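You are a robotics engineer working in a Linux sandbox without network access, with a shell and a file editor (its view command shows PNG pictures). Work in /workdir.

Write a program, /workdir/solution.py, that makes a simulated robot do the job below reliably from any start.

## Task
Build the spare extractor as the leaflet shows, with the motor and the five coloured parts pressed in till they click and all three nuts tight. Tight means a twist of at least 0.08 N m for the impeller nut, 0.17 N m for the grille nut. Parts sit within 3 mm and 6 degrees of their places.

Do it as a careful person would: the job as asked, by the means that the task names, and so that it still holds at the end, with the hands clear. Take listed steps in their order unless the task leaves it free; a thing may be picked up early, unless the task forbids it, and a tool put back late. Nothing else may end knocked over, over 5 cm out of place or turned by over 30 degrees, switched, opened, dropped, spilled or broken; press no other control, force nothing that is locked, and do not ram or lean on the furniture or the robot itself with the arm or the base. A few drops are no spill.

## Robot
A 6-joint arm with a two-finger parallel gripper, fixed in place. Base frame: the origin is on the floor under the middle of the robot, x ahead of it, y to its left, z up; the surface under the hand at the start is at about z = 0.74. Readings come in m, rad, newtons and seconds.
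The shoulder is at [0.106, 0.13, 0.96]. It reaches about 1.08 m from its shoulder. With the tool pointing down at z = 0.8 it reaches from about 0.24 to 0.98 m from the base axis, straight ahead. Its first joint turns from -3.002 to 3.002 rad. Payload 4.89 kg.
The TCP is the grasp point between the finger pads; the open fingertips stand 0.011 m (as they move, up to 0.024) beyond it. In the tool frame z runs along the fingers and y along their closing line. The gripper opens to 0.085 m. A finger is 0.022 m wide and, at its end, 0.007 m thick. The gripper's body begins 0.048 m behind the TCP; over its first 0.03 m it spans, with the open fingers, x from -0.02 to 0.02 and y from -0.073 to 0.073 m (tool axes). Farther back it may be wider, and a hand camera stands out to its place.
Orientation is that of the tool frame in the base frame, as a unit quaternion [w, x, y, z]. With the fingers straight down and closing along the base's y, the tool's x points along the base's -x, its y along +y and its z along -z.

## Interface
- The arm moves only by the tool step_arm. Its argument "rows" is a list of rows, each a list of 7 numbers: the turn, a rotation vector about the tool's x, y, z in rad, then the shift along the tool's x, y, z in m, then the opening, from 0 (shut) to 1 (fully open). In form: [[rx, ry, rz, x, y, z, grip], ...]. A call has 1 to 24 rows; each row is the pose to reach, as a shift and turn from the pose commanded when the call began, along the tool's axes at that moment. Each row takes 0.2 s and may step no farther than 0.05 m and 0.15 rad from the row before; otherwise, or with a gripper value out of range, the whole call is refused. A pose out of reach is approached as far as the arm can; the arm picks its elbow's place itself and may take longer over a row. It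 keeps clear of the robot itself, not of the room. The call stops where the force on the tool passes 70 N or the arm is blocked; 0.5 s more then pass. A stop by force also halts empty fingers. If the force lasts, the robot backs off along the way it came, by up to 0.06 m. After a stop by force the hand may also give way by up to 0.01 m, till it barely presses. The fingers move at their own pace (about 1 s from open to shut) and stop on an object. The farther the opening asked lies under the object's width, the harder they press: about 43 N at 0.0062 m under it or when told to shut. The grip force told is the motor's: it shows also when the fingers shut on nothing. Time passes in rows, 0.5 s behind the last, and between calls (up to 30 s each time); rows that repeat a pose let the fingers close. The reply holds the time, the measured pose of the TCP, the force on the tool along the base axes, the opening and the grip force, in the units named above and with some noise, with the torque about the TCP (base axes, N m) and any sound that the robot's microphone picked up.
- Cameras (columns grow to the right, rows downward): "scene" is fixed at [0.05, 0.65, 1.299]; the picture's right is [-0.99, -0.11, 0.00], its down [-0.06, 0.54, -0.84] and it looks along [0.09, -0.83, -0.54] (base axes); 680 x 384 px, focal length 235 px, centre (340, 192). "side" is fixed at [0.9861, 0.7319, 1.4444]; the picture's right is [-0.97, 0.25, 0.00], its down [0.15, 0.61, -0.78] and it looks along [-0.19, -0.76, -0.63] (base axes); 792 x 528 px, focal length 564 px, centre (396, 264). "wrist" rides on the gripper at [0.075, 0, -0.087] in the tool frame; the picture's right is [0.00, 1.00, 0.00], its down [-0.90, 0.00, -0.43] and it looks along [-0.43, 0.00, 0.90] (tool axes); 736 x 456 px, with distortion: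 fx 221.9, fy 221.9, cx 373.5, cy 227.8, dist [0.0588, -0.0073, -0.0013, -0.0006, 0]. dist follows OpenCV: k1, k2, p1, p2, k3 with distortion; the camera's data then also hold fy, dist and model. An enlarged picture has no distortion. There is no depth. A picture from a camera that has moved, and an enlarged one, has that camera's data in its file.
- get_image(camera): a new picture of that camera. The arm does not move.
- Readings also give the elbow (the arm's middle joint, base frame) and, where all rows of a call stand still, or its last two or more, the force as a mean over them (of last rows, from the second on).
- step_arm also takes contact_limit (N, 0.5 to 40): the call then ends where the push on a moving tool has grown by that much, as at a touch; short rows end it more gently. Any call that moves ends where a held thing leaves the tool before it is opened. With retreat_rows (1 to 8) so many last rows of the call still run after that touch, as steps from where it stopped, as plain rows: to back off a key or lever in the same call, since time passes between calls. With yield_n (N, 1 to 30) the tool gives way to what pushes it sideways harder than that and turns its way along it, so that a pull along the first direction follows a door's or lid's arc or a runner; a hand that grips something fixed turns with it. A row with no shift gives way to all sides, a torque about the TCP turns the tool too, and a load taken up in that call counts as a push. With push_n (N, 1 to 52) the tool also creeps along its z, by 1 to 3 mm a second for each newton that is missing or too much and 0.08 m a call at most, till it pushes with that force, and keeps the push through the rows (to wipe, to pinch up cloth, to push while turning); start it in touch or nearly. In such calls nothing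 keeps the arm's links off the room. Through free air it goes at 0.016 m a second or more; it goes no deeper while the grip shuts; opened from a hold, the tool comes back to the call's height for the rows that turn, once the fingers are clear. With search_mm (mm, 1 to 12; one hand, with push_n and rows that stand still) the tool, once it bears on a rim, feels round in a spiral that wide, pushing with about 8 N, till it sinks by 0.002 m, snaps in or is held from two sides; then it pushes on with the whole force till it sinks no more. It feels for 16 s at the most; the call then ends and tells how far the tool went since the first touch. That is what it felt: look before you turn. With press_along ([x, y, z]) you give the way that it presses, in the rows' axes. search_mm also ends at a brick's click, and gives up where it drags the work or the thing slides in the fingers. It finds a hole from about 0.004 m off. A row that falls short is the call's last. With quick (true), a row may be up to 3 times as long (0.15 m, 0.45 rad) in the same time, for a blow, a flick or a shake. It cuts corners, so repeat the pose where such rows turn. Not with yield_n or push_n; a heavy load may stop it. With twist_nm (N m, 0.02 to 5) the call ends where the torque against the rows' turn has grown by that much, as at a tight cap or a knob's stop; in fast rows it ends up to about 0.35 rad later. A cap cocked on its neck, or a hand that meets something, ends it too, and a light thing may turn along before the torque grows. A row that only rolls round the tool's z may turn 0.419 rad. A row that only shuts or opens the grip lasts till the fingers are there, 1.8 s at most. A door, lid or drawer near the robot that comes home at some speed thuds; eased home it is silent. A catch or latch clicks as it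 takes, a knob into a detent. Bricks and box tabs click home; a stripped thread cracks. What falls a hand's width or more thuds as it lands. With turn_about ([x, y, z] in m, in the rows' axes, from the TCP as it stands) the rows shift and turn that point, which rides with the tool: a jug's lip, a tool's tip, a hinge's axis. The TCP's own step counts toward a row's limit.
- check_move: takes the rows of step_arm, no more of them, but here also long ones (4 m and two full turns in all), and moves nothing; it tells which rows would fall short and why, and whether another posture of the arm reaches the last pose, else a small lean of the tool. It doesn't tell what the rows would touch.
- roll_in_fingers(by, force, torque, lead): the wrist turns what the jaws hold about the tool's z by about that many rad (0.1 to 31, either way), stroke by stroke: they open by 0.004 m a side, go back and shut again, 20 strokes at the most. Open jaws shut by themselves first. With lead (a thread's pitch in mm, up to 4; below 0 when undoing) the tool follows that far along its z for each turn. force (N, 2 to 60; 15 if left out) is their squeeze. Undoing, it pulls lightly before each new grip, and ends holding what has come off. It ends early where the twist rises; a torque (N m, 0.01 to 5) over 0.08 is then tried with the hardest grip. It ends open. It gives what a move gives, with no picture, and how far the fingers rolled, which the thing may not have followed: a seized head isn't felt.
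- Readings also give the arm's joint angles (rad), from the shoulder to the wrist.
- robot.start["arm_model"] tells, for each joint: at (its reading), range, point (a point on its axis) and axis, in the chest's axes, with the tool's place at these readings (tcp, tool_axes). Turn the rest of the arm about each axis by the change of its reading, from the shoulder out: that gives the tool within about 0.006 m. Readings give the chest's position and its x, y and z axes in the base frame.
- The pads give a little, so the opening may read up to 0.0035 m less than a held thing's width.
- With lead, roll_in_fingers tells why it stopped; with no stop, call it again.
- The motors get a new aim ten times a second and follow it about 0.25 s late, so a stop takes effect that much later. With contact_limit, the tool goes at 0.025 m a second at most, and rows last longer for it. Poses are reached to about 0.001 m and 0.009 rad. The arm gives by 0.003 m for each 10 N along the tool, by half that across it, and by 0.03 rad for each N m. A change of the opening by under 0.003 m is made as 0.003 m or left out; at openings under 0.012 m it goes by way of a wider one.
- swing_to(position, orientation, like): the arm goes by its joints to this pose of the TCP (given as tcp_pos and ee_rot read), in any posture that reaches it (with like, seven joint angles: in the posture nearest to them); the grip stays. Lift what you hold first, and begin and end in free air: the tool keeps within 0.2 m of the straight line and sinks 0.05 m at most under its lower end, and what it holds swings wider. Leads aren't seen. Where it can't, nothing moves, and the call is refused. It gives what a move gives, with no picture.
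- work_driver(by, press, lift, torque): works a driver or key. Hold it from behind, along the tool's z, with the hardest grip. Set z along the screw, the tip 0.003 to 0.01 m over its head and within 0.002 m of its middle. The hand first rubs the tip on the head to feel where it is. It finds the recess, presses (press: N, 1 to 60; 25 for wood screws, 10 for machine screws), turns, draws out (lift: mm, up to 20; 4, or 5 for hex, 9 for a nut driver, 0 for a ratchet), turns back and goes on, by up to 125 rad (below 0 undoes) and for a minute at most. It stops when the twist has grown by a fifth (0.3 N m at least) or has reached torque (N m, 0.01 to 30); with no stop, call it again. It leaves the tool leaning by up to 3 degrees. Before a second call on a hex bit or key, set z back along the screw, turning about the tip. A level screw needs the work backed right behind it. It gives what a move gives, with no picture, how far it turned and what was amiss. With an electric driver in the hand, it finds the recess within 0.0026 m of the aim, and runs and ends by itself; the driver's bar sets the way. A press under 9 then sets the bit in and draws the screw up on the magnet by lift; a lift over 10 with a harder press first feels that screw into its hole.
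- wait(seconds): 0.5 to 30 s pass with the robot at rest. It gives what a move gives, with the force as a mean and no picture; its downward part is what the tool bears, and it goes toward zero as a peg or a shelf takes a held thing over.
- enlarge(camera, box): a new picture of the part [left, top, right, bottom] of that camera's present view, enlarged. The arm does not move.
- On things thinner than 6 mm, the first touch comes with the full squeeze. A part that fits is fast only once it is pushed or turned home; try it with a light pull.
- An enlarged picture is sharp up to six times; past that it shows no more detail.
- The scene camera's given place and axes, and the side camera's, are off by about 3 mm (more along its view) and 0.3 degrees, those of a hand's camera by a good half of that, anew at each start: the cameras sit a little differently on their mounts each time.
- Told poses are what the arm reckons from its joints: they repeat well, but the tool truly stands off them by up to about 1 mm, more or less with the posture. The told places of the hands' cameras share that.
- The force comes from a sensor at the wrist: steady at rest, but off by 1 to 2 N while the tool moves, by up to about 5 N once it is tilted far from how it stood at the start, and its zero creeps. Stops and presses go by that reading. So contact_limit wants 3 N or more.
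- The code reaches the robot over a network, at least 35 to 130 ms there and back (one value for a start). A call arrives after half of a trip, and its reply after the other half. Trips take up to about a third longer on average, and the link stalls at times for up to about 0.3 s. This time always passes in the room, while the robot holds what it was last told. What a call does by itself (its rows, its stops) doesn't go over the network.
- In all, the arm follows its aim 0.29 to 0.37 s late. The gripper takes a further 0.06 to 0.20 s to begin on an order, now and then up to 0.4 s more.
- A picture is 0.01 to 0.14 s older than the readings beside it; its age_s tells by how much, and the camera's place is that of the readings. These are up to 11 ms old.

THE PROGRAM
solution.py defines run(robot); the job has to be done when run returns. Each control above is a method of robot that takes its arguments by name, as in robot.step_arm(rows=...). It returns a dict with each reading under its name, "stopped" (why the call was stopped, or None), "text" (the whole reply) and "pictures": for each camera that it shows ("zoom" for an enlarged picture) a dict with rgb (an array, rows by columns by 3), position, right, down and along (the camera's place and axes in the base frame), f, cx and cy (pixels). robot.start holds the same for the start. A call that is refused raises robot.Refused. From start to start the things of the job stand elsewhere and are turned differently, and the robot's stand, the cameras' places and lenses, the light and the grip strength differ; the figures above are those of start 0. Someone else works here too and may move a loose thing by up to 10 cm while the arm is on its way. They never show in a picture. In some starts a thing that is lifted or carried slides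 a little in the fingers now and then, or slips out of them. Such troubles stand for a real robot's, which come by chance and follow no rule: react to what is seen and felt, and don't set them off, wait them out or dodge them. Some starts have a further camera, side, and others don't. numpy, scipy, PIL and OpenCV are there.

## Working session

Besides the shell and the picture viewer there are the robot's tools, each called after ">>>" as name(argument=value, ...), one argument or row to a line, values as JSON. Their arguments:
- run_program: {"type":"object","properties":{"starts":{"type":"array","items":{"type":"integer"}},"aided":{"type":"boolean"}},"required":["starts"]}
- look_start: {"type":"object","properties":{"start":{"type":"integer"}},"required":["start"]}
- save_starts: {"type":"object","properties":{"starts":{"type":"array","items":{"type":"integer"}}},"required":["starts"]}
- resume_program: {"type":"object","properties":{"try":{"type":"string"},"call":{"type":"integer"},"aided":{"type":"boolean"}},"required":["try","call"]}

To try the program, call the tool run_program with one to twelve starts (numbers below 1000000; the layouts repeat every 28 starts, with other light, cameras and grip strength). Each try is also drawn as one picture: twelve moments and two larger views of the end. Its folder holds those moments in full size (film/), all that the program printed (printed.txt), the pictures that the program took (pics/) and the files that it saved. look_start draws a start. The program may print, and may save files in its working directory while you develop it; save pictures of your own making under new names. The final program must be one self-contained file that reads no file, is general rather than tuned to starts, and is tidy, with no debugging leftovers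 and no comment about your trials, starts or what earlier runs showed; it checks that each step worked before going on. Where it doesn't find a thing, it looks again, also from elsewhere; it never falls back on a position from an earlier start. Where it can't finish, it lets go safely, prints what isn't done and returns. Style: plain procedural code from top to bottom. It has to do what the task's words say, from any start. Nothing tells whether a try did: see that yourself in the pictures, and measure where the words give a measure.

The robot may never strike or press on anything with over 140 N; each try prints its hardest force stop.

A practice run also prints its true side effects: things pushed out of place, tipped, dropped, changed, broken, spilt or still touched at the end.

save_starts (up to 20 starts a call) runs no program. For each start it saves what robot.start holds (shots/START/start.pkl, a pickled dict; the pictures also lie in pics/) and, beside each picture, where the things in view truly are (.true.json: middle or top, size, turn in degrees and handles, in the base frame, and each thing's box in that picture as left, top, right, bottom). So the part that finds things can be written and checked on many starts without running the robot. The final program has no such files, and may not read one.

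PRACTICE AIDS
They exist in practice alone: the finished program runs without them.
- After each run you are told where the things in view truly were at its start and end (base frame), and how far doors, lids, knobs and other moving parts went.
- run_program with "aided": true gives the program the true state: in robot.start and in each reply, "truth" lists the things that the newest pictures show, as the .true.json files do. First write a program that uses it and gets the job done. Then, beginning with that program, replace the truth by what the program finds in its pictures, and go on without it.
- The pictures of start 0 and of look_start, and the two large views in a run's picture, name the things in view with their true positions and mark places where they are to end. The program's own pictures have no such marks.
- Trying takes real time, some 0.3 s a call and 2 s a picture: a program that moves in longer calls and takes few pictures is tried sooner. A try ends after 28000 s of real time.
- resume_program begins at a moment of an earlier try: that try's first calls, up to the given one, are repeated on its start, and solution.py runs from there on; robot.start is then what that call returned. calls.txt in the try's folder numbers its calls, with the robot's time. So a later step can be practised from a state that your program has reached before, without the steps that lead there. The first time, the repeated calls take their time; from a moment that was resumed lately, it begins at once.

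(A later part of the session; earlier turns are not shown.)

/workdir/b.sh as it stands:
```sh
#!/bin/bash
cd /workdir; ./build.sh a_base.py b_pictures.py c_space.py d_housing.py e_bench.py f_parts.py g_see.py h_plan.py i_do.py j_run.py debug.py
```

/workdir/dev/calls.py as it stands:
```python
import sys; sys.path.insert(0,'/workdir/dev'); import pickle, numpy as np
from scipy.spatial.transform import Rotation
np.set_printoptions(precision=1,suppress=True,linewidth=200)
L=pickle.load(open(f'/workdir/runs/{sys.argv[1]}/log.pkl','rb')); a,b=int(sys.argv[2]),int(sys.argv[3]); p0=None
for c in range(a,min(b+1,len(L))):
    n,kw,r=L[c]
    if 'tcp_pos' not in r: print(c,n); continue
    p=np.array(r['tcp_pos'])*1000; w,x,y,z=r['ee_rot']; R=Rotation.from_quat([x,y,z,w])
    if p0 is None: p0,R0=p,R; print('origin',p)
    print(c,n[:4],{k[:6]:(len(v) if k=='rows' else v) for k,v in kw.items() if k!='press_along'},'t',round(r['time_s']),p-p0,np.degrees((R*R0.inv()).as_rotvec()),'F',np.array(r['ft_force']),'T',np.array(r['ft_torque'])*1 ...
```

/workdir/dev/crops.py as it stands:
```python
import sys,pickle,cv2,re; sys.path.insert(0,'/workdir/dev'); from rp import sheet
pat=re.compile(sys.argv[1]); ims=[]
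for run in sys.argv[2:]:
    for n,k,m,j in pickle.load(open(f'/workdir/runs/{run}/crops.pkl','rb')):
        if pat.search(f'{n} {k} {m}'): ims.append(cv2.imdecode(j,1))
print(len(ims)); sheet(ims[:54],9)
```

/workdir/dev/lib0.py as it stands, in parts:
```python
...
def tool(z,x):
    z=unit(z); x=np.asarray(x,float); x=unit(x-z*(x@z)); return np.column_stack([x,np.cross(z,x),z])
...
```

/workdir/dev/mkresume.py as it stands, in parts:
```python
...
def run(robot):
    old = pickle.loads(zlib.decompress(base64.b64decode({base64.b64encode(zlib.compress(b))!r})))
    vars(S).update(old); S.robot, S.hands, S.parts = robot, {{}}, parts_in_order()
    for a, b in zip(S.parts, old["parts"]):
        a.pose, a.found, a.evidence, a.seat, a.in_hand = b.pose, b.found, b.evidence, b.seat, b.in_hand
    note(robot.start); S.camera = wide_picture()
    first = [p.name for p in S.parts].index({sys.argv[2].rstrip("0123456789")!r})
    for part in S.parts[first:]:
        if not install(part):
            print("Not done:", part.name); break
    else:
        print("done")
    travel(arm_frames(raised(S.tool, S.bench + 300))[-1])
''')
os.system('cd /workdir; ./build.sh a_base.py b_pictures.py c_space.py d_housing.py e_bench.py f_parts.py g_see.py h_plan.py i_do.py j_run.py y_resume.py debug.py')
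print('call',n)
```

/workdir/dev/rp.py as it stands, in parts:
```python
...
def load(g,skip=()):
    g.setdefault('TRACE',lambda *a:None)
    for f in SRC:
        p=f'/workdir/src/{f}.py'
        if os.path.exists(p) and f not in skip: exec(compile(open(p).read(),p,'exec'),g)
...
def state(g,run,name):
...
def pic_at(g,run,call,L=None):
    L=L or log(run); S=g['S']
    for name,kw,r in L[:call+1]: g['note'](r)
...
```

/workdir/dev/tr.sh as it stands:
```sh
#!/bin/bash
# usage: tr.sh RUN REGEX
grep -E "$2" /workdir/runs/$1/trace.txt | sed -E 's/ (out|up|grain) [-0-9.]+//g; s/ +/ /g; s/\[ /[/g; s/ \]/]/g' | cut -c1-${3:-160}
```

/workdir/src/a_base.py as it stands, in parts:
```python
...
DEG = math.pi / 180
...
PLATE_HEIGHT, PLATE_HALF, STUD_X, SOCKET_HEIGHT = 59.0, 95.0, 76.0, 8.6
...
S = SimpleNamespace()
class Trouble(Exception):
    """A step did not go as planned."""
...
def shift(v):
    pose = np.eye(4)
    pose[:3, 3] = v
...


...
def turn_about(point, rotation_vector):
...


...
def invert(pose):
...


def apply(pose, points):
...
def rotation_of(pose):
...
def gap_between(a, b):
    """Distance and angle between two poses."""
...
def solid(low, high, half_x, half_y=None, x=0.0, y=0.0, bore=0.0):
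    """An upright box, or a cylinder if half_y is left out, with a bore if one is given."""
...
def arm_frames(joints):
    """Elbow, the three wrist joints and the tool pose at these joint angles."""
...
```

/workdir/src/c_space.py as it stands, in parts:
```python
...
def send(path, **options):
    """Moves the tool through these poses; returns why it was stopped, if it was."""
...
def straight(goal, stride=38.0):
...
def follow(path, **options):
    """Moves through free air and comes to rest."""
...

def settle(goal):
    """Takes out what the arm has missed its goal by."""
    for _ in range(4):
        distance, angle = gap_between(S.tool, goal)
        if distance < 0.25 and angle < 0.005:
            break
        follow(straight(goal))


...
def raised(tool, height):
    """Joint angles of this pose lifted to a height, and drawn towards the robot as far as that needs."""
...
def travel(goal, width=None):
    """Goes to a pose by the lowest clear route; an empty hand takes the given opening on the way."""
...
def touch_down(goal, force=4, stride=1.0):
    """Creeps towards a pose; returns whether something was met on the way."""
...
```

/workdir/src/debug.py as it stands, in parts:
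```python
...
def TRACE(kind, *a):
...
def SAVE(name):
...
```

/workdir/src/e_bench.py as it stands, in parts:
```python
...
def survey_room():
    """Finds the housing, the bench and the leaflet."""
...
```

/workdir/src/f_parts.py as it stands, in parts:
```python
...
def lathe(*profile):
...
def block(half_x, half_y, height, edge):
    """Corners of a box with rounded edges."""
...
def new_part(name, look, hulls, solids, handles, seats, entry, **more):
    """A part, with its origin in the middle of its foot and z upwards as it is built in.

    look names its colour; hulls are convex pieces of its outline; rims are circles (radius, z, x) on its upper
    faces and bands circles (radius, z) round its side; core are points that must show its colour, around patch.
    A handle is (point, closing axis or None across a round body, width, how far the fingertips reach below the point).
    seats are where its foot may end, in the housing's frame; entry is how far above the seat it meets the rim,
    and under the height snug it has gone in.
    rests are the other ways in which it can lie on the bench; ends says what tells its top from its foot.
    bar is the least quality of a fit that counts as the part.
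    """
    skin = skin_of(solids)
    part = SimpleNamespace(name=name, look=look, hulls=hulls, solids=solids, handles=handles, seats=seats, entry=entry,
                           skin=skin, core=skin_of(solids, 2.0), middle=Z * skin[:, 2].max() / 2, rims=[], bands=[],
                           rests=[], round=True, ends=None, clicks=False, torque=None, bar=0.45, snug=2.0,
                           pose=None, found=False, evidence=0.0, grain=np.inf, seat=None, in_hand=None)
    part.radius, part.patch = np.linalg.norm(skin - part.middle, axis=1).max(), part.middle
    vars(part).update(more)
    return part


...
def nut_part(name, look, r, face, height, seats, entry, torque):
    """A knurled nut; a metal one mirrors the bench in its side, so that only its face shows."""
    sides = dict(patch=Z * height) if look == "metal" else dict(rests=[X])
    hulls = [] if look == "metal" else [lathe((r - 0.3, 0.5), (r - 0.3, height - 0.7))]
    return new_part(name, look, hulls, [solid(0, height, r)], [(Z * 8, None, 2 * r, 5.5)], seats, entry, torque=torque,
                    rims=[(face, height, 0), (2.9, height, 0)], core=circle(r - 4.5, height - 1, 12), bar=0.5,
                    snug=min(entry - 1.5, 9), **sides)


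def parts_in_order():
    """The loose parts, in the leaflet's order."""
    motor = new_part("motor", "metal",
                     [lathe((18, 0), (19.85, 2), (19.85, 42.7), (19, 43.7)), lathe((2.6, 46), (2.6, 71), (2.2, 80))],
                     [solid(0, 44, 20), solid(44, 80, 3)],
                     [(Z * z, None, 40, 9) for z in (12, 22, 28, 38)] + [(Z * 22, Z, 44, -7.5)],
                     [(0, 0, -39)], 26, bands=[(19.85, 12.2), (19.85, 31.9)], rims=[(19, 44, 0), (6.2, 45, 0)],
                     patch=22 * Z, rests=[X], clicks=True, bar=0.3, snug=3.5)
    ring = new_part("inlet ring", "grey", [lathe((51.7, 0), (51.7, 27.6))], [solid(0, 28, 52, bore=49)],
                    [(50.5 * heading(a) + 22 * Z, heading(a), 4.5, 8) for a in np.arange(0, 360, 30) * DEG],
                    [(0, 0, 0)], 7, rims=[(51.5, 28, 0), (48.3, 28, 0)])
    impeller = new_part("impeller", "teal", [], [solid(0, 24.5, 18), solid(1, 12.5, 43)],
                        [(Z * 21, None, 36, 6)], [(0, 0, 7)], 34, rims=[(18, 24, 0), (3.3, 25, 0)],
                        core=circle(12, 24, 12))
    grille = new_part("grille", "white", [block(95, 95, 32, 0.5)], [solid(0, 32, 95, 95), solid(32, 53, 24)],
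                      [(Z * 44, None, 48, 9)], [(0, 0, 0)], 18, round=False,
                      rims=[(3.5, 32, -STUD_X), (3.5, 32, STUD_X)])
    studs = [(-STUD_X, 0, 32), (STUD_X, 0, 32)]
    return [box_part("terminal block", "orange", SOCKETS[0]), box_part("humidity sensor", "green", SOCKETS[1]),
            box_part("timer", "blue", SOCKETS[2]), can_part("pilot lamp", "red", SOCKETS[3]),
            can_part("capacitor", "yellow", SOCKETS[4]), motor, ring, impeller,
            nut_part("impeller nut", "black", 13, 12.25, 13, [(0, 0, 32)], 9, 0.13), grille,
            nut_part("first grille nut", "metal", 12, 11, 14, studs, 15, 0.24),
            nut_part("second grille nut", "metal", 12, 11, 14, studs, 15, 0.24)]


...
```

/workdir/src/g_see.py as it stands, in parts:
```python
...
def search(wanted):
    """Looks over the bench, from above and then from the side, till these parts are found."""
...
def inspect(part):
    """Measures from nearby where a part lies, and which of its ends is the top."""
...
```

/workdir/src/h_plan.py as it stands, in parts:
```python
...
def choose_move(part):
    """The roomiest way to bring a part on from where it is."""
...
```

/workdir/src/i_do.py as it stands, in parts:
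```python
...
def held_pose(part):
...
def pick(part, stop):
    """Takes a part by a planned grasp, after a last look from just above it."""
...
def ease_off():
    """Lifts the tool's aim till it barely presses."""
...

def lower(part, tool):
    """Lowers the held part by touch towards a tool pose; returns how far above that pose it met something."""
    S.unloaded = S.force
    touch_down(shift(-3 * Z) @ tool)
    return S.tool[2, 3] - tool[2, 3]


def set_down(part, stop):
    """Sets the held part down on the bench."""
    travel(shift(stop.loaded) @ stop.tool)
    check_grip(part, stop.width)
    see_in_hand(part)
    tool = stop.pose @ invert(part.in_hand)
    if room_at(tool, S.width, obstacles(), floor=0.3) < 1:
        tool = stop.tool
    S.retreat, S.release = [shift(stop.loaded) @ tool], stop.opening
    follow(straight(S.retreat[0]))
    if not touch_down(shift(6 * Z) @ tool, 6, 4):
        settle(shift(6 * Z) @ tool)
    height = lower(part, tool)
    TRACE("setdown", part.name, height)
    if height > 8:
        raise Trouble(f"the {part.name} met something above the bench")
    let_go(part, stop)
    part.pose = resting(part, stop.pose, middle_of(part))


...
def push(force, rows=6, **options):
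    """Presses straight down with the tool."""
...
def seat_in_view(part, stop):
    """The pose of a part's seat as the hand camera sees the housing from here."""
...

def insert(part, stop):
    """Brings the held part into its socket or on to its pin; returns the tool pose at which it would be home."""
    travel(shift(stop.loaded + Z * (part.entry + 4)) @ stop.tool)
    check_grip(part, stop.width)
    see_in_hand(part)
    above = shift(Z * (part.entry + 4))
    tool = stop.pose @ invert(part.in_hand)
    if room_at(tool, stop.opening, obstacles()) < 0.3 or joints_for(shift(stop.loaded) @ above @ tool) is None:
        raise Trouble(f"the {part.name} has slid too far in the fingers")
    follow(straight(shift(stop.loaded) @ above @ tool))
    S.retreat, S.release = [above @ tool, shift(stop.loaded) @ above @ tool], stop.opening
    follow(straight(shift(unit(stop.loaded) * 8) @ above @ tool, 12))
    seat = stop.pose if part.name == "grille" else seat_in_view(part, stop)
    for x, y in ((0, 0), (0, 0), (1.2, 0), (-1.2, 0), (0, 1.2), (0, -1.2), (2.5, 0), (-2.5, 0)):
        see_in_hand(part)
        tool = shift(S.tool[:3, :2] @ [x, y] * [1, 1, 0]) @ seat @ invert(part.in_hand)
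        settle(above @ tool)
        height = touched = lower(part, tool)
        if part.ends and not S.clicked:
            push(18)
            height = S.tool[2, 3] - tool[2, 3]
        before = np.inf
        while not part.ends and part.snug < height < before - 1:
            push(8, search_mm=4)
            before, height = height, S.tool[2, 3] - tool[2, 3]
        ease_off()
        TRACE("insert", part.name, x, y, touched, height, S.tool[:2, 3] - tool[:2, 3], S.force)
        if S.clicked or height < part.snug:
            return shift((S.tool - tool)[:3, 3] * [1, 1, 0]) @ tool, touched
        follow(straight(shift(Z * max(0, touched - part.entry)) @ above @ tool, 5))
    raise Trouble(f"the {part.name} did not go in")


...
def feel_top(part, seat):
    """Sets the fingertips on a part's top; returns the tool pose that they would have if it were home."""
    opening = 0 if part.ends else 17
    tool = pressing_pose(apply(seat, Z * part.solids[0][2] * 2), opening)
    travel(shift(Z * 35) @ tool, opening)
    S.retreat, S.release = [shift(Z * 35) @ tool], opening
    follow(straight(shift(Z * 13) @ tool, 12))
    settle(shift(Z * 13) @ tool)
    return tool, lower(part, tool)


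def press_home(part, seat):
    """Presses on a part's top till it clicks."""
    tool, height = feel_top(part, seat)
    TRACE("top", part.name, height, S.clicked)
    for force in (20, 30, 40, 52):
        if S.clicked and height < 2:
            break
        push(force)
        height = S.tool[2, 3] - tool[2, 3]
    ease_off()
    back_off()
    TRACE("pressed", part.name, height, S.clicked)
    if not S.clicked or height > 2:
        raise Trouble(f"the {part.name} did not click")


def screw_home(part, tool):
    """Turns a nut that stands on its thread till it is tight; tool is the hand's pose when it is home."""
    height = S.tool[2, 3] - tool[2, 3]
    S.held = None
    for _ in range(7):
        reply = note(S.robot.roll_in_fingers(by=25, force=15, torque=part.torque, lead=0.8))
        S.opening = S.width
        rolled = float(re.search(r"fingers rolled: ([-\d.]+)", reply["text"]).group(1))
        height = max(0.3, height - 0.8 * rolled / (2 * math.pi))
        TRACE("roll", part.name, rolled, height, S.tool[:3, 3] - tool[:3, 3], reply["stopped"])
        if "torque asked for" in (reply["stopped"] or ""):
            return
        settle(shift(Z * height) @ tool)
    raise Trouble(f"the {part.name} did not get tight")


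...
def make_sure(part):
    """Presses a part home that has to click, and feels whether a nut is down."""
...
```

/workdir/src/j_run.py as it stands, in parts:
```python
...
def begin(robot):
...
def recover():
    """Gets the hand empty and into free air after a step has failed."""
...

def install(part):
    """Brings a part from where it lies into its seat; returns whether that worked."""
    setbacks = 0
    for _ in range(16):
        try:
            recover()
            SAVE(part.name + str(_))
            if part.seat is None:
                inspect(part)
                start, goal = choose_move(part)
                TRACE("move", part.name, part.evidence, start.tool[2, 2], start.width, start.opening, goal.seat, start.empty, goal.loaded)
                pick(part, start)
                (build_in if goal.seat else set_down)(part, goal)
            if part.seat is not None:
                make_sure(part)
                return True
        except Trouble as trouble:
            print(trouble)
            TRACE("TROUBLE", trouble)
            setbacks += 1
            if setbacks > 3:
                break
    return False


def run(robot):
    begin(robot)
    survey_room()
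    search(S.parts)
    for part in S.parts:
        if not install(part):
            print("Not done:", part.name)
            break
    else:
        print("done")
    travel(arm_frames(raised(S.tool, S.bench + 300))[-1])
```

```bash
cd /workdir && dev/tr.sh 022_start5 '.' 170 | head -90
```

```text
4 identify impeller q 0.88 sup 0.88 like 1.00 seen 1.00 err [-0.42 -0.51 -0.97] 0.45
4 move impeller 0.00 -1.00 36 50 (0, 0, 7) [0. 0. 32.] [0. 0. 32.]
10 hover impeller q 0.88 sup 0.88 like 1.00 seen 1.00 err [-0.31 -0.31 -0.82] [-0.1 -0.2 -0.]
17 grip impeller 35.60 36 [-1.2 0.1 0.7]
20 firm impeller q 0.74 sup 0.74 like 1.00 seen 1.00 err [-0.89 -0.27 -0.21] [-0.37 -0.32 0.02] [0.01 0.27 0.01] 87
20 loose impeller q 0.86 sup 0.86 like 1.00 seen 1.00 err [-0.8 -0.04 -0.05] [-0.44 -0.56 0.18] [0.02 0.42 0.] 52
23 seat impeller sup 0.83 share 0.41 [0.03 -0.07 -0.03]
24 firm impeller q 0.89 sup 0.89 like 1.00 seen 1.00 err [-1.02 0.26 0.4] [0.09 -0.25 0.01] [0.03 0.07 -0.] 43
24 loose impeller q 0.90 sup 0.90 like 1.00 seen 1.00 err [-1.08 0.43 0.57] [-0.06 -0.35 0.18] [0.03 -0.07 -0.] 37
30 STOPPED stopped in row 6: it sank and bears again, or is held from two sides; the commanded pose is now the measured one
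30 push 8 [0.49 -0.64 55.48] [-0.3 -0.7 1.5] stopped in row 6: it sank and bears again, or is held from two sides; the commanded pose is now the measured one
31 STOPPED stopped in row 6: it sank and bears again, or is held from two sides; the commanded pose is now the measured one
31 push 8 [-1.01 0.16 54.58] [0.3 -0.4 1.5] stopped in row 6: it sank and bears again, or is held from two sides; the commanded pose is now the measured one
31 insert impeller 0 0 20.87 9.87 [-1.02 -0.48] [0.3 -0.4 1.5]
33 firm impeller q 0.91 sup 0.91 like 1.00 seen 1.00 err [-0.7 0.17 0.69] [-0.2 0.07 -0.02] [0.02 -0.06 -0.] 35
33 loose impeller q 0.92 sup 0.92 like 1.00 seen 1.00 err [-0.42 -0.08 0.26] [0.17 0.11 -0.45] [0.03 0.31 -0.] 31
39 STOPPED stopped in row 6: it sank and bears again, or is held from two sides; the commanded pose is now the measured one
39 push 8 [-1.31 0.56 61.08] [0.1 0.3 1.1] stopped in row 6: it sank and bears again, or is held from two sides; the commanded pose is now the measured one
40 STOPPED stopped in row 6: it sank and bears again, or is held from two sides; the commanded pose is now the measured one
40 push 8 [-1.41 0.46 60.18] [-0.4 -0.3 0.2] stopped in row 6: it sank and bears again, or is held from two sides; the commanded pose is now the measured one
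40 insert impeller 0 0 22.28 15.48 [-1.23 -0.22] [-0.4 -0.3 0.2]
42 firm impeller q 0.89 sup 0.89 like 1.00 seen 1.00 err [-1.24 0.57 0.37] [-0.52 -0.08 -0.01] [0.03 0.29 -0.01] 41
42 loose impeller q 0.90 sup 0.90 like 1.00 seen 1.00 err [-0.86 0.35 -0.08] [-0.08 -0.12 -0.46] [0.03 0.89 -0.01] 36
48 STOPPED stopped in row 6: it sank and bears again, or is held from two sides; the commanded pose is now the measured one
48 push 8 [-0.61 1.16 66.78] [-0.1 -1. 2.] stopped in row 6: it sank and bears again, or is held from two sides; the commanded pose is now the measured one
49 STOPPED stopped in row 6: it sank and bears again, or is held from two sides; the commanded pose is now the measured one
49 push 8 [-0.41 -0.04 60.18] [-0.6 -0.7 1.9] stopped in row 6: it sank and bears again, or is held from two sides; the commanded pose is now the measured one
50 STOPPED stopped in row 6: it sank and bears again, or is held from two sides; the commanded pose is now the measured one
50 push 8 [-0.41 -0.24 49.98] [0. -0.3 1.3] stopped in row 6: it sank and bears again, or is held from two sides; the commanded pose is now the measured one
51 STOPPED stopped in row 6: it sank and bears again, or is held from two sides; the commanded pose is now the measured one
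51 push 8 [-1.11 0.16 49.68] [0.5 0.2 0.5] stopped in row 6: it sank and bears again, or is held from two sides; the commanded pose is now the measured one
51 insert impeller 1.20 0 31.10 5.00 [0.52 -1.66] [0.5 0.2 0.5]
53 firm impeller q 0.91 sup 0.91 like 1.00 seen 1.00 err [-0.46 -0.23 0.24] [0.17 0.06 -0.03] [0.02 -0.5 0.] 38
53 loose impeller q 0.92 sup 0.92 like 1.00 seen 1.00 err [0. -0.6 -0.47] [0.75 0.09 -0.75] [0.03 -0.17 -0.] 32
59 STOPPED stopped in row 6: it sank and bears again, or is held from two sides; the commanded pose is now the measured one
59 push 8 [-1.01 0.36 57.68] [-0.7 -0.6 1.9] stopped in row 6: it sank and bears again, or is held from two sides; the commanded pose is now the measured one
60 STOPPED stopped in row 6: it sank and bears again, or is held from two sides; the commanded pose is now the measured one
60 push 8 [-1.51 0.56 57.38] [-0.3 -1.6 0.6] stopped in row 6: it sank and bears again, or is held from two sides; the commanded pose is now the measured one
60 insert impeller -1.20 0 22.12 12.72 [-2.09 0.45] [-0.3 -1.6 0.6]
62 firm impeller q 0.89 sup 0.89 like 1.00 seen 1.00 err [-0.83 -0.37 0.14] [-0.04 -0.15 -0.01] [0.03 -0.09 -0.] 44
62 loose impeller q 0.91 sup 0.91 like 1.00 seen 1.00 err [-0.54 -0.47 -0.21] [0.25 -0.23 -0.36] [0.03 0.14 -0.] 37
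68 STOPPED stopped in row 6: it sank and bears again, or is held from two sides; the commanded pose is now the measured one
68 push 8 [-1.31 0.66 66.88] [-0.3 -0.8 1.6] stopped in row 6: it sank and bears again, or is held from two sides; the commanded pose is now the measured one
69 STOPPED stopped in row 6: it sank and bears again, or is held from two sides; the commanded pose is now the measured one
69 push 8 [-1.11 0.46 60.78] [-0.3 0. 1.4] stopped in row 6: it sank and bears again, or is held from two sides; the commanded pose is now the measured one
70 STOPPED stopped in row 6: it sank and bears again, or is held from two sides; the commanded pose is now the measured one
70 push 8 [-0.61 -0.14 47.68] [-0.5 -0.4 1.9] stopped in row 6: it sank and bears again, or is held from two sides; the commanded pose is now the measured one
71 STOPPED stopped in row 6: it sank and bears again, or is held from two sides; the commanded pose is now the measured one
71 push 8 [-1.01 0.16 47.38] [0. 0.2 1.9] stopped in row 6: it sank and bears again, or is held from two sides; the commanded pose is now the measured one
71 insert impeller 0 1.20 31.22 2.72 [-1.4 -1.74] [0. 0.2 1.9]
73 firm impeller q 0.89 sup 0.89 like 1.00 seen 1.00 err [-0.37 0.19 0.22] [-0.43 -0.09 -0.03] [0.02 -0.38 -0.01] 43
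73 loose impeller q 0.92 sup 0.92 like 1.00 seen 1.00 err [-0.03 0.03 -0.33] [-0.06 -0.16 -0.58] [0.03 -0.28 -0.] 33
79 STOPPED stopped in row 6: it sank and bears again, or is held from two sides; the commanded pose is now the measured one
79 push 8 [-0.01 0.06 61.58] [-0.6 -0.9 1.2] stopped in row 6: it sank and bears again, or is held from two sides; the commanded pose is now the measured one
80 STOPPED stopped in row 6: it sank and bears again, or is held from two sides; the commanded pose is now the measured one
80 push 8 [-0.01 -0.04 43.68] [-0.7 -0.4 1.6] stopped in row 6: it sank and bears again, or is held from two sides; the commanded pose is now the measured one
80 insert impeller 0 -1.20 21.85 -0.95 [1.17 -0.23] [-0.7 -0.4 1.6]
85 identify impeller nut q 0.72 sup 0.72 like 1.00 seen 1.00 err [0.13 0.4 -1.22] 0.50
85 move impeller nut 0.00 -1.00 26 40 (0, 0, 32) [0. 0. 32.] [0. 0. 32.]
91 hover impeller nut q 0.73 sup 0.73 like 1.00 seen 1.00 err [0.17 0.99 -0.98] [-0.03 -0.59 -0.]
98 grip impeller nut 25.60 26 [-1. -0.8 0.2]
101 firm impeller nut q 0.72 sup 0.72 like 1.00 seen 1.00 err [1.36 0.62 -1.83] [0.34 -0.33 0.11] [0.02 0.9 -0.] 249
101 loose impeller nut q 0.74 sup 0.74 like 1.00 seen 1.00 err [-1.52 2.25 2.18] [-2.97 -0.32 4.12] [0.05 -1.97 -0.01] 247
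104 seat impeller nut sup 0.82 share 0.49 [-0.23 -0.3 0.]
105 firm impeller nut q 0.20 sup 0.72 like 0.28 seen 1.00 err [1.42 0.86 -1.46] [0.09 -0.45 0.06] [0. 0.53 0.02] 234
105 loose impeller nut q 0.15 sup 0.61 like 0.25 seen 1.00 err [2.53 0.52 -3.64] [1.2 -0.69 -2.14] [0.1 -29.68 -0.04] 326
110 insert impeller nut 0 0 6.05 6.05 [-0.2 0.05] [-0.4 -1.2 1.1]
111 roll impeller nut 18.33 3.71 [-0.6 -0.8 5.25] None
116 roll impeller nut 18.33 1.38 [0.5 -0.5 1.15] None
121 STOPPED the twist at the wrist rose to the torque asked for
121 roll impeller nut 0.66 1.29 [-0.2 0.3 1.55] the twist at the wrist rose to the torque asked for
131 top impeller nut 0.24
135 identify grille q 0.71 sup 0.71 like 1.00 seen 1.00 err [1.04 0.99 -1.22] 0.45
135 move grille 0.00 -0.71 48 62 None [0. 0. 32.] [0. 0. 32.]
137 hover grille q 0.83 sup 0.84 like 0.99 seen 0.65 err [0.26 1.01 -1.36] [0.79 -0.03 0.]
141 grip grille 47.20 48 [-0.6 -0.8 0.5]
146 firm grille q 0.71 sup 0.81 like 0.88 seen 0.68 err [0.78 0.47 -1.01] [0.05 -0.09 -0.18] [0.02 -0.16 0.12] 101
146 loose grille q 0.79 sup 0.92 like 0.86 seen 0.68 err [-0.07 0.94 -1.86] [-0.03 -0.07 -1.47] [0.15 -0.11 0.09] 57
153 setdown grille 0.28
158 identify grille q 0.72 sup 0.72 like 1.00 seen 0.89 err [-0.45 0.15 -1.22] 0.45
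158 move grille 0.00 -1.00 48 62 (0, 0, 0) [0. 0. 32.] [0. 0. 32.]
163 hover grille q 0.84 sup 0.86 like 0.98 seen 0.87 err [0.23 -0.1 -2.11] [-0.68 0.24 0.]
170 grip grille 47.60 48 [-0.4 -0.1 0.5]
174 firm grille q 0.37 sup 0.48 like 0.77 seen 0.73 err [0.79 0.13 -0.83] [0.64 -0.04 -0.31] [0.05 -0.41 -0.07] 197
174 loose grille q 0.66 sup 0.86 like 0.77 seen 0.72 err [0.5 0.16 -1.92] [0.52 -0.31 -1.41] [0.02 0.07 0.03] 65
177 firm grille q 0.63 sup 0.83 like 0.76 seen 0.72 err [-0.07 0.61 -1.87] [-0.11 0.05 0.15] [-0.05 0.09 0.] 77
177 loose grille q 0.64 sup 0.84 like 0.76 seen 0.72 err [-0.05 0.65 -1.77] [-0.07 0.04 0.26] [-0.06 0.07 0.03] 71
182 insert grille 0 0 1.46 1.46 [-0.04 0.14] [-0.9 -0.4 0.4]
187 identify first grille nut q 0.95 sup 0.95 like 1.00 seen 1.00 err [-0.04 0.73 -0.72] 0.50
187 move first grille nut 0.00 -1.00 24 38 (-76.0, 0, 32) [0. 0. 32.] [0. 0. 32.]
```

```bash
cd /workdir && python dev/calls.py 022_start5 24 52 | cut -c1-190; sed -n 1,3p runs/022_start5/calls.txt | cut -c1-200
```

```text
24 enlarge
origin [ 870.  -304.5  882.7]
25 step {'rows': 3} t 1074 [0. 0. 0.] [0. 0. 0.] F [-0.8 -0.8  0. ] T [  9. -10.   1.] w 35.6 
26 step {'rows': 3} t 1075 [-1.5  0.9 -0.1] [0. 0. 0.] F [-0.7 -0.8  0.2] T [ 11. -10.   2.] w 35.6 
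27 step {'rows': 3} t 1077 [-0.2  0.1 -0.3] [-0.4 -0.1 -0. ] F [-0.9 -0.7 -1.1] T [10. -9.  1.] w 35.6 
28 step {'rows': 3} t 1078 [-1.1 -0.4 -0.5] [-0.1  0.3 -0. ] F [-1.3 -0.8  0.4] T [ 11. -15.   1.] w 35.6 
29 step {'rows': 24, 'contac': 4} t 1083 [  0.    0.1 -17.4] [-0.1  0.3 -0. ] F [-0.8 -0.6  1. ] T [  2. -10.   2.] w 35.6 : the force on the tool
30 step {'rows': 6, 'push_n': 8, 'search': 4} t 1092 [ -0.1  -1.1 -27.5] [ 0.6 -0.3  0.1] F [-0.3 -0.7  1.5] T [ 4. -8.  2.] w 35.6  it sank and bears agai
31 step {'rows': 6, 'push_n': 8, 'search': 4} t 1099 [ -1.6  -0.3 -28.4] [ 0.1 -1.2 -0.9] F [ 0.3 -0.4  1.5] T [ 3. -5. -1.] w 35.2  it sank and bears agai
32 step {'rows': 8} t 1101 [-0.5  0.   0.1] [0.  0.1 0.1] F [-0.6 -0.5 -0.9] T [ 5. -5.  0.] w 34.8 
33 enlarge
34 step {'rows': 3} t 1103 [-0.5  0.   0. ] [0.  0.1 0.1] F [-0.9 -0.5 -0.7] T [ 6. -9. -1.] w 34.8 
35 step {'rows': 3} t 1104 [-0.7  0.1 -0.2] [-0.4 -0.1  0.1] F [-0.9 -0.9 -0.4] T [13. -8. -2.] w 34.8 
36 step {'rows': 3} t 1106 [-0.6  0.  -0.5] [-0.1  0.5 -0. ] F [-1.  -0.3  0.3] T [  4. -12.   1.] w 34.8 
37 step {'rows': 3} t 1107 [-1.2  1.  -0.6] [0.  0.1 0. ] F [-1.4 -1.  -0.4] T [ 12. -18.   0.] w 34.8 
38 step {'rows': 24, 'contac': 4} t 1111 [ -1.    1.2 -16. ] [-0.5 -0.1  0.1] F [-0.6 -1.3  0.7] T [ 15. -11.   2.] w 34.8 : the force on the tool
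39 step {'rows': 6, 'push_n': 8, 'search': 4} t 1122 [ -1.9   0.1 -21.9] [ 0.1 -1.2  0.1] F [0.1 0.3 1.1] T [ 5. -8.  2.] w 34.8  it sank and bears agai
40 step {'rows': 6, 'push_n': 8, 'search': 4} t 1128 [ -2.    0.  -22.8] [-0.  -2.3  0.1] F [-0.4 -0.3  0.2] T [ 10. -22.   1.] w 34.8  it sank and bears agai
41 step {'rows': 7} t 1131 [-0.4  0.1 -0.6] [-0.3 -0.   0.1] F [-1.7 -0.7 -0.3] T [  8. -24.   0.] w 34.8 
42 enlarge
43 step {'rows': 3} t 1132 [-2.5  1.2  0.1] [-0.3 -0.   0.1] F [-0.6 -0.4  0.5] T [ 4. -6.  0.] w 34.8 
44 step {'rows': 3} t 1134 [-2.5  1.3  0.1] [-0.3 -0.   0.1] F [-0.6 -0.7  0.2] T [ 8. -6. -1.] w 34.8 
45 step {'rows': 3} t 1135 [-2.4  1.3 -1.2] [-0.3 -0.  -0.5] F [-1.7 -0.8  0.1] T [  9. -23.  -1.] w 34.8 
46 step {'rows': 3} t 1136 [-1.4  1.6 -0.1] [-0.3 -0.   0.1] F [-1.5 -1.  -0.9] T [ 12. -21.   0.] w 34.8 
47 step {'rows': 24, 'contac': 4} t 1139 [-2.   1.3 -7.2] [-0.3 -0.   0.1] F [-0.9 -0.6  0.9] T [  8. -13.   1.] w 34.8 : the force on the tool
48 step {'rows': 6, 'push_n': 8, 'search': 4} t 1143 [ -1.2   0.7 -16.2] [-0.5 -0.3 -0. ] F [-0.1 -1.   2. ] T [10. -7. -1.] w 34.8  it sank and bears agai
49 step {'rows': 6, 'push_n': 8, 'search': 4} t 1149 [ -1.   -0.5 -22.8] [ 0.1 -0.7  0.1] F [-0.6 -0.7  1.9] T [  6. -15.   1.] w 34.8  it sank and bears agai
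50 step {'rows': 6, 'push_n': 8, 'search': 4} t 1157 [ -1.   -0.7 -33. ] [ 0.3 -0.9  0.1] F [ 0.  -0.3  1.3] T [ 8. -5.  2.] w 34.8  it sank and bears agai
51 step {'rows': 6, 'push_n': 8, 'search': 4} t 1163 [ -1.7  -0.3 -33.3] [-0.  -1.9  0.3] F [0.5 0.2 0.5] T [ -1. -12.   1.] w 34.8  it sank and bears agai
52 step {'rows': 9} t 1166 [-2.1  0.7 -0.5] [-0.1 -0.1  0.1] F [-1.  -0.6 -0.3] T [  5. -12.   1.] w 34.8 
1 1.6 s step_arm
2 4.4 s step_arm
3 4.5 s get_image
```

```bash
cd /workdir && python - <<'E'
import sys; sys.path.insert(0,'dev'); import rp, cv2, numpy as np
g={}; rp.load(g); S=g['S']
L=rp.log('022_start5')
ims=[]
for c in (85,91,101,105):
    f=list(L[c][2]['pictures'].values())[0]['file']; im=cv2.imread(f); h,w=im.shape[:2]; print(f,im.shape)
    im=im[:, (w-h)//2:(w+h)//2]; ims.append(cv2.resize(im,(400,400)))
cv2.imwrite('dev/a.png',np.hstack(ims))
E
python dev/crops.py 'impeller nut' 022_start5 >/dev/null 2>&1; cp dev/a.png dev/b.png; python - <<'E'
import sys; sys.path.insert(0,'/workdir/dev'); import rp, cv2, numpy as np
L=rp.log('022_start5')
ims=[]
for c in (85,91,101,105):
    f=list(L[c][2]['pictures'].values())[0]['file']; im=cv2.imread(f); h,w=im.shape[:2]
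    im=im[:, (w-h)//2:(w+h)//2]; ims.append(cv2.resize(im,(400,400)))
b=cv2.imread('/workdir/dev/b.png')[:200,:1200]; b=cv2.resize(b,(1600,267))
cv2.imwrite('/workdir/dev/a.png',np.vstack([np.hstack(ims),b]))
E
```

```text
/workdir/runs/022_start5/pics/760_zoom.png (454, 736, 3)
/workdir/runs/022_start5/pics/766_zoom.png (454, 736, 3)
/workdir/runs/022_start5/pics/776_zoom.png (454, 736, 3)
/workdir/runs/022_start5/pics/780_zoom.png (454, 736, 3)
```

View /workdir/dev/a.png

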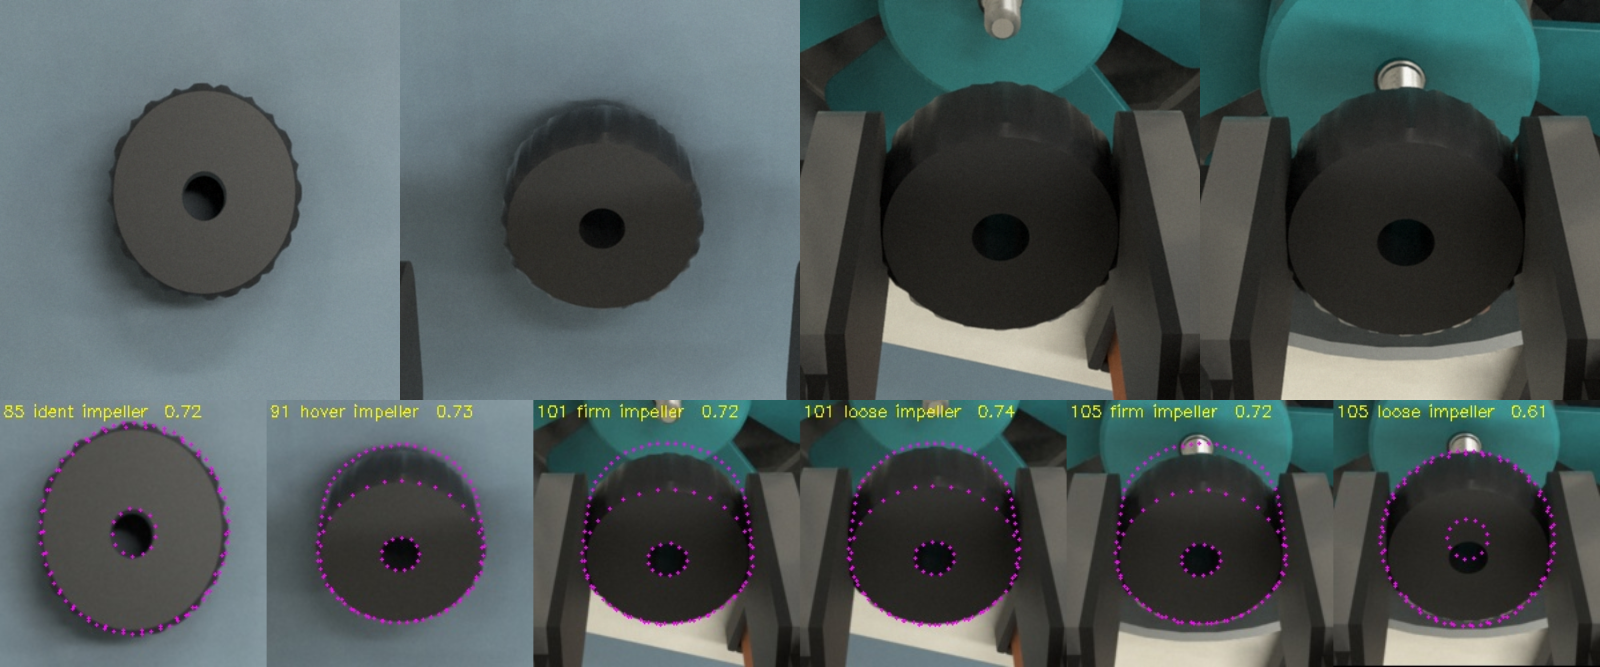

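```bash
cd /workdir && python - <<'E'
import sys; sys.path.insert(0,'dev'); import rp, cv2, numpy as np, pickle
np.set_printoptions(precision=2,suppress=True)
g={}; rp.load(g); S=g['S']
L=rp.log('022_start5')
st=pickle.load(open('runs/022_start5/states.pkl','rb')); print({k:v[0] for k,v in st.items()})
rp.state(g,'022_start5','grille0')
part=S.parts[8]; ih=part.in_hand.copy(); part.seat=None; S.held=part
for c in (101,105):
    pic=rp.pic_at(g,'022_start5',c,L)
    for r,z0,z1 in ((12.7,0.5,12.3),(12.7,2,12.3),(12.7,3,12.3),(12.7,4,12.3),(12.7,5,12.3),(12.9,3,12.3),(12.5,3,12.3),(12.7,3,12),(12.7,3,12.7)):
        part.hulls=[g['lathe']((r,z0),(r,z1))]
        f=g['fit_part'](part,pic,S.tool@ih,(2,1,.7),g['obstacles'](),(0.8,.3,.15,.004,.012,.012),S.tool[:3,:3])
        print(c,r,z0,z1,round(f.misfit),round(f.support,2),(g['invert'](S.tool)@f.pose)[:3,3]-ih[:3,3])
E
```

```text
{'impeller0': 1, 'impeller nut0': 82, 'grille0': 131, 'grille1': 155, 'first grille nut0': 184, 'second grille nut0': 230}
101 12.7 0.5 12.3 230 0.73 [-0.18  0.3   0.07]
101 12.7 2 12.3 235 0.74 [-0.25  0.32  0.1 ]
101 12.7 3 12.3 146 0.88 [-0.24  0.32  0.1 ]
101 12.7 4 12.3 153 0.87 [ 0.    0.31 -0.04]
101 12.7 5 12.3 231 0.75 [ 0.01  0.31 -0.04]
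101 12.9 3 12.3 214 0.77 [-0.16  0.28  0.14]
101 12.5 3 12.3 138 0.89 [-0.2   0.32 -0.02]
101 12.7 3 12 152 0.87 [-0.37  0.32  0.05]
101 12.7 3 12.7 181 0.83 [-0.09  0.32  0.14]
105 12.7 0.5 12.3 204 0.75 [-0.   -0.21  0.04]
105 12.7 2 12.3 212 0.74 [-0.13 -0.18  0.1 ]
105 12.7 3 12.3 131 0.88 [-0.15 -0.19  0.12]
105 12.7 4 12.3 134 0.88 [ 0.1  -0.2  -0.03]
105 12.7 5 12.3 218 0.75 [ 0.11 -0.18 -0.03]
105 12.9 3 12.3 202 0.77 [-0.04 -0.21  0.14]
105 12.5 3 12.3 117 0.9 [-0.11 -0.14  0.01]
105 12.7 3 12 134 0.88 [-0.28 -0.18  0.06]
105 12.7 3 12.7 161 0.84 [ 0.02 -0.19  0.14]
```

```bash
cd /workdir && cp -r src src_v1 && python - <<'E'
import sys; sys.path.insert(0,'dev'); from ed import sub
sub('f_parts.py','[lathe((r - 0.3, 0.5), (r - 0.3, height - 0.7))]','[lathe((r - 0.45, 3.5), (r - 0.45, height - 0.7))]')
sub('f_parts.py','[block(95, 95, 32, 0.5)], [solid(0, 32, 95, 95), solid(32, 53, 24)]','[block(95, 95, 33, 0.5)], [solid(0, 33, 95, 95), solid(33, 53, 24)]')
sub('f_parts.py','rims=[(3.5, 32, -STUD_X), (3.5, 32, STUD_X)]','rims=[(3.5, 33, -STUD_X), (3.5, 33, STUD_X)]')
sub('f_parts.py','studs = [(-STUD_X, 0, 32), (STUD_X, 0, 32)]','studs = [(-STUD_X, 0, 33), (STUD_X, 0, 33)]')
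sub('f_parts.py','studs, 15, 0.24)','studs, 14, 0.24)',0)
sub('c_space.py','''def settle(goal):
    """Takes out what the arm has missed its goal by."""
    for _ in range(4):
        distance, angle = gap_between(S.tool, goal)
        if distance < 0.25 and angle < 0.005:
            break
        follow(straight(goal))
''','''def settle(goal, point=(0, 0, 0)):
    """Takes out what a point that rides with the tool has missed its goal by."""
    if gap_between(S.tool, goal)[1] > 0.011:
        follow(straight(goal))
    for _ in range(3):
        miss = apply(goal, point) - apply(S.tool, point)
        TRACE("settle", _, miss, gap_between(S.tool, goal)[1] / DEG)
        if np.linalg.norm(miss * [1, 1, 0.4]) < 0.25:
            break
        follow(straight(shift(miss) @ S.tool))
''')
sub('i_do.py','''def lower(part, tool):
    """Lowers the held part by touch towards a tool pose; returns how far above that pose it met something."""
    S.unloaded = S.force
    touch_down(shift(-3 * Z) @ tool)
    return S.tool[2, 3] - tool[2, 3]
''','''def height_over(tool):
    return S.tool[2, 3] - tool[2, 3]


def lower(tool, force=4):
    """Goes straight down by touch to the level of a tool pose; returns how far above it something was met."""
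    touch_down(shift(-(height_over(tool) + 3) * Z) @ S.tool, force)
    return height_over(tool)
''')
sub('i_do.py','''    height = lower(part, tool)
    TRACE("setdown"''','''    S.unloaded = S.force
    height = lower(tool)
    TRACE("setdown"''')
sub('i_do.py','''def insert(part, stop):''','''def feel_in(part, tool):
    """Feels round for the hole, sets the hand straight again and goes on down; returns the height that is left."""
    push(8, search_mm=4)
    if height_over(tool) > part.snug:
        middle = apply(held_pose(part), part.middle)
        send([turn_about(middle, rotation_of(tool @ invert(S.tool))) @ S.tool] * 3)
        ease_off()
        lower(tool, 7)
    TRACE("feel", part.name, height_over(tool), S.tool[:2, 3] - tool[:2, 3], rotation_of(tool @ invert(S.tool)) / DEG, S.force)
    return height_over(tool)


def insert(part, stop):''')
sub('i_do.py','''    seat = stop.pose if part.name == "grille" else seat_in_view(part, stop)''','''    seat = stop.pose if part.name.count("grille") else seat_in_view(part, stop)''')
sub('i_do.py','''        settle(above @ tool)
        height = touched = lower(part, tool)
        if part.ends and not S.clicked:
            push(18)
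            height = S.tool[2, 3] - tool[2, 3]
        before = np.inf
        while not part.ends and part.snug < height < before - 1:
            push(8, search_mm=4)
            before, height = height, S.tool[2, 3] - tool[2, 3]
''','''        settle(above @ tool, part.in_hand[:3, 3])
        S.unloaded = S.force
        height = touched = lower(tool)
        if part.ends and not S.clicked:
            push(18)
            height = height_over(tool)
        before = np.inf
        while not part.ends and part.snug < height < before - 1:
            before, height = height, feel_in(part, tool)
''')
sub('i_do.py','''    return tool, lower(part, tool)''','''    S.unloaded = S.force
    return tool, lower(tool)''')
sub('i_do.py','''        push(force)
        height = S.tool[2, 3] - tool[2, 3]''','''        push(force)
        height = height_over(tool)''')
sub('i_do.py','''    height = S.tool[2, 3] - tool[2, 3]
    S.held = None
    for _ in range(7):''','''    height, stops, S.held = height_over(tool), 0, None
    for _ in range(9):''')
sub('i_do.py','''        if "torque asked for" in (reply["stopped"] or ""):
            return
''','''        stops = stops + 1 if "torque asked for" in (reply["stopped"] or "") else 0
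        if stops > 1 and rolled < 0.6:
            return
''')
s=open('src/j_run.py').read()
s=s[:s.index('def install(part)')]+'''def install(part):
    """Brings a part from where it lies into its seat, and begins anew where a step fails."""
    setbacks = 0
    for _ in range(20):
        try:
            recover()
            SAVE(part.name + str(_))
            if part.seat is None:
                inspect(part)
                start, goal = choose_move(part)
                TRACE("move", part.name, part.evidence, start.tool[2, 2], start.width, start.opening, goal.seat, start.empty, goal.loaded)
                pick(part, start)
                (build_in if goal.seat else set_down)(part, goal)
            if part.seat is not None:
                make_sure(part)
                part.done = True
                return
        except (Trouble, S.robot.Refused) as trouble:
            print(trouble)
            TRACE("TROUBLE", trouble)
            setbacks += 1
            if setbacks > 5:
                break
    raise Trouble(f"the {part.name} could not be built in")


def stand_clear():
    """Sets down what the hand still holds and lifts it clear."""
    for _ in range(3):
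        try:
            recover()
            travel(arm_frames(raised(S.tool, S.bench + 300))[-1])
            return
        except (Trouble, S.robot.Refused) as trouble:
            print(trouble)


def run(robot):
    begin(robot)
    try:
        survey_room()
        search(S.parts)
        for part in S.parts:
            install(part)
    except (Trouble, robot.Refused) as trouble:
        print(trouble)
    stand_clear()
    missing = [part.name for part in S.parts if not part.done]
    print("Not done: " + ", ".join(missing) if missing else "The extractor is built.")
'''
open('src/j_run.py','w').write(s)
sub('f_parts.py','seat=None, in_hand=None)','seat=None, in_hand=None, done=False)')
sub('dev/mkresume.py','''    for part in S.parts[first:]:
        if not install(part):
            print("Not done:", part.name); break
    else:
        print("done")
    travel(arm_frames(raised(S.tool, S.bench + 300))[-1])''','''    try:
        for part in S.parts[first:first+{int(sys.argv[3]) if len(sys.argv)>3 else 12}]: install(part)
        print("done")
    except Trouble as t: print(t)
    stand_clear()''')
E
python dev/mkresume.py 021_start5 impeller0 2; python dev/mkresume.py 021_start10
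```

```text
1765 /workdir/solution.py
call 614
{'terminal block0': 48, 'terminal block1': 77, 'terminal block2': 106, 'humidity sensor0': 151, 'humidity sensor1': 182, 'timer0': 225, 'timer1': 255, 'pilot lamp0': 303, 'pilot lamp1': 332, 'capacitor0': 368, 'capacitor1': 397, 'motor0': 442, 'motor1': 468, 'inlet ring0': 514, 'impeller0': 546, 'impeller1': 589, 'impeller2': 632, 'impeller3': 675}
```

>>> resume_program(
  try="021_start5",
  call=614,
  aided=true,
)

```text
start 5: the program ran to its end; ended at 1331 s after 79 calls; force stops 0; side effects: none; picture: runs/023_start5/film.png
truly, at the start (base frame, m): inlet ring middle [0.581, -0.565, 0.754], turned -112.0 degrees; fan impeller middle [0.706, -0.633, 0.752], turned -144.0 degrees; fan grille middle [1.117, -0.158, 0.766], turned -44.0 degrees; timer module middle [0.599, -0.405, 0.751], turned 13.0 degrees; humidity sensor middle [0.623, -0.456, 0.749], turned -146.0 degrees; terminal block middle [0.666, -0.379, 0.748], turned 124.0 degrees; motor capacitor middle [0.962, -0.047, 0.75], turned 15.0 degrees; pilot lamp middle [0.862, 0.001, 0.747], turned 45.0 degrees; fan motor middle [0.76, -0.441, 0.76], turned -75.0 degrees; impeller nut middle [0.572, -0.347, 0.746], turned 5.0 degrees; grille nut middle [0.829, -0.133, 0.747], turned 73.0 degrees; grille nut middle [0.668, -0.502, 0.747], turned -46.0 degrees
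truly, at the end (base frame, m): inlet ring middle [0.87, -0.303, 0.813], turned -88.0 degrees; fan impeller middle [0.869, -0.306, 0.819], turned -105.0 degrees; fan grille middle [1.117, -0.158, 0.766], turned -44.0 degrees; timer module middle [0.867, -0.208, 0.812], turned 45.0 degrees; humidity sensor middle [0.772, -0.303, 0.813], turned 45.0 degrees; terminal block middle [0.966, -0.31, 0.812], turned -135.0 degrees; motor capacitor middle [0.87, -0.4, 0.812], turned 113.0 degrees; pilot lamp middle [0.817, -0.251, 0.813], turned 111.0 degrees; fan motor middle [0.87, -0.304, 0.8], turned 109.0 degrees; impeller nut middle [0.87, -0.304, 0.838], turned 26.0 degrees; grille nut middle [0.829, -0.133, 0.747], turned 73.0 degrees; grille nut middle [0.668, -0.502, 0.747], turned -46.0 degrees; extractor fan leaflet middle [1.059, -0.567, 0.873], turned -141.0 degrees
done
calls 80 pictures 13 robot time 1331.2 cpu 2
```

```bash
cd /workdir && dev/tr.sh 023_start5 'settle|feel|insert|roll|top|push' 130
```

```text
5 settle 0 [-0.25 -0.33 0.84] 0.16
6 settle 1 [-0.15 0.07 -0.16] 0.16
8 settle 0 [-0.06 -0.03 -2.36] 0.16
9 settle 1 [-0.06 -0.13 0.24] 0.16
18 settle 0 [0.55 -0.05 -7.7] 0.15
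19 settle 1 [0.55 -0.15 -0.1] 0.15
20 settle 2 [-0.55 -0.25 0.1] 0.15
23 STOPPED stopped in row 6: it sank and bears again, or is held from two sides; the commanded pose is now the measured one
23 push 8 [-0.11 0.16 50.88] [-0.8 0.1 1.4] stopped in row 6: it sank and bears again, or is held from two sides; the commanded po
25 feel impeller 6.00 [-0.37 -0.54] [0.05 0.14 0.15] [-0.7 -0.4 1.3]
26 STOPPED stopped in row 6: it sank and bears again, or is held from two sides; the commanded pose is now the measured one
26 push 8 [-1.51 0.46 44.48] [-0.8 -0.4 2.2] stopped in row 6: it sank and bears again, or is held from two sides; the commanded p
26 feel impeller -0.40 [-1.57 -0.14] [-0.43 0.6 -0.1] [-0.8 -0.4 2.2]
26 insert impeller 0 0 21.40 -0.40 [-1.57 -0.14] [-0.8 -0.4 2.2]
32 settle 0 [-0.25 0.49 -0.31] 0.24
33 settle 1 [-0.25 -0.41 -0.21] 0.24
34 settle 2 [-0.25 -0.41 -0.21] 0.24
37 settle 0 [-0.15 0.22 -1.51] 0.24
38 settle 1 [-0.05 0.02 -0.51] 0.24
47 settle 0 [0.17 -0.61 -7.67] 0.25
48 settle 1 [-0.13 0.39 -0.37] 0.25
49 settle 2 [0.07 -0.51 0.93] 0.25
51 insert impeller nut 0 0 6.17 6.17 [0.06 -0.11] [-0.9 -0.8 0.9]
52 roll impeller nut 18.50 3.81 [-0.9 0.2 4.37] None
54 settle 0 [-0.4 0.2 0.14] 0.30
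55 settle 1 [0.7 0.8 0.04] 0.30
56 settle 2 [-0.3 -0.6 0.34] 0.30
58 roll impeller nut 18.50 1.46 [-0.8 0. 1.07] None
60 settle 0 [0.2 -0.4 -0.61] 0.32
61 settle 1 [0.1 -0.4 0.59] 0.32
62 settle 2 [-0.1 0.7 -0.71] 0.32
64 roll impeller nut 0.51 1.39 [-0.5 0.4 1.27] the twist at the wrist rose to the torque asked for
65 settle 0 [0.4 -0.2 -0.08] 0.48
66 settle 1 [-0.7 -0.3 -0.08] 0.48
67 settle 2 [0.1 0.8 -0.08] 0.48
69 roll impeller nut 0.02 1.39 [-0.2 -0.2 1.47] the twist at the wrist rose to the torque asked for
73 settle 0 [0.16 0.29 -0.19] 0.45
74 settle 1 [0.26 0.29 -0.19] 0.45
75 settle 2 [0.06 -0.71 0.71] 0.45
78 top impeller nut 0.19
```

```bash
cd /workdir && python - <<'E'
import sys; sys.path.insert(0,'dev'); from ed import sub
sub('c_space.py','''        TRACE("settle", _, miss, gap_between(S.tool, goal)[1] / DEG)
        if np.linalg.norm(miss * [1, 1, 0.4]) < 0.25:
            break
        follow(straight(shift(miss) @ S.tool))''','''        if np.linalg.norm(miss * [1, 1, 0.4]) < 0.4:
            break
        follow(straight(shift(miss) @ S.tool))''')
E
./b.sh
```

```text
1749 /workdir/solution.py
```

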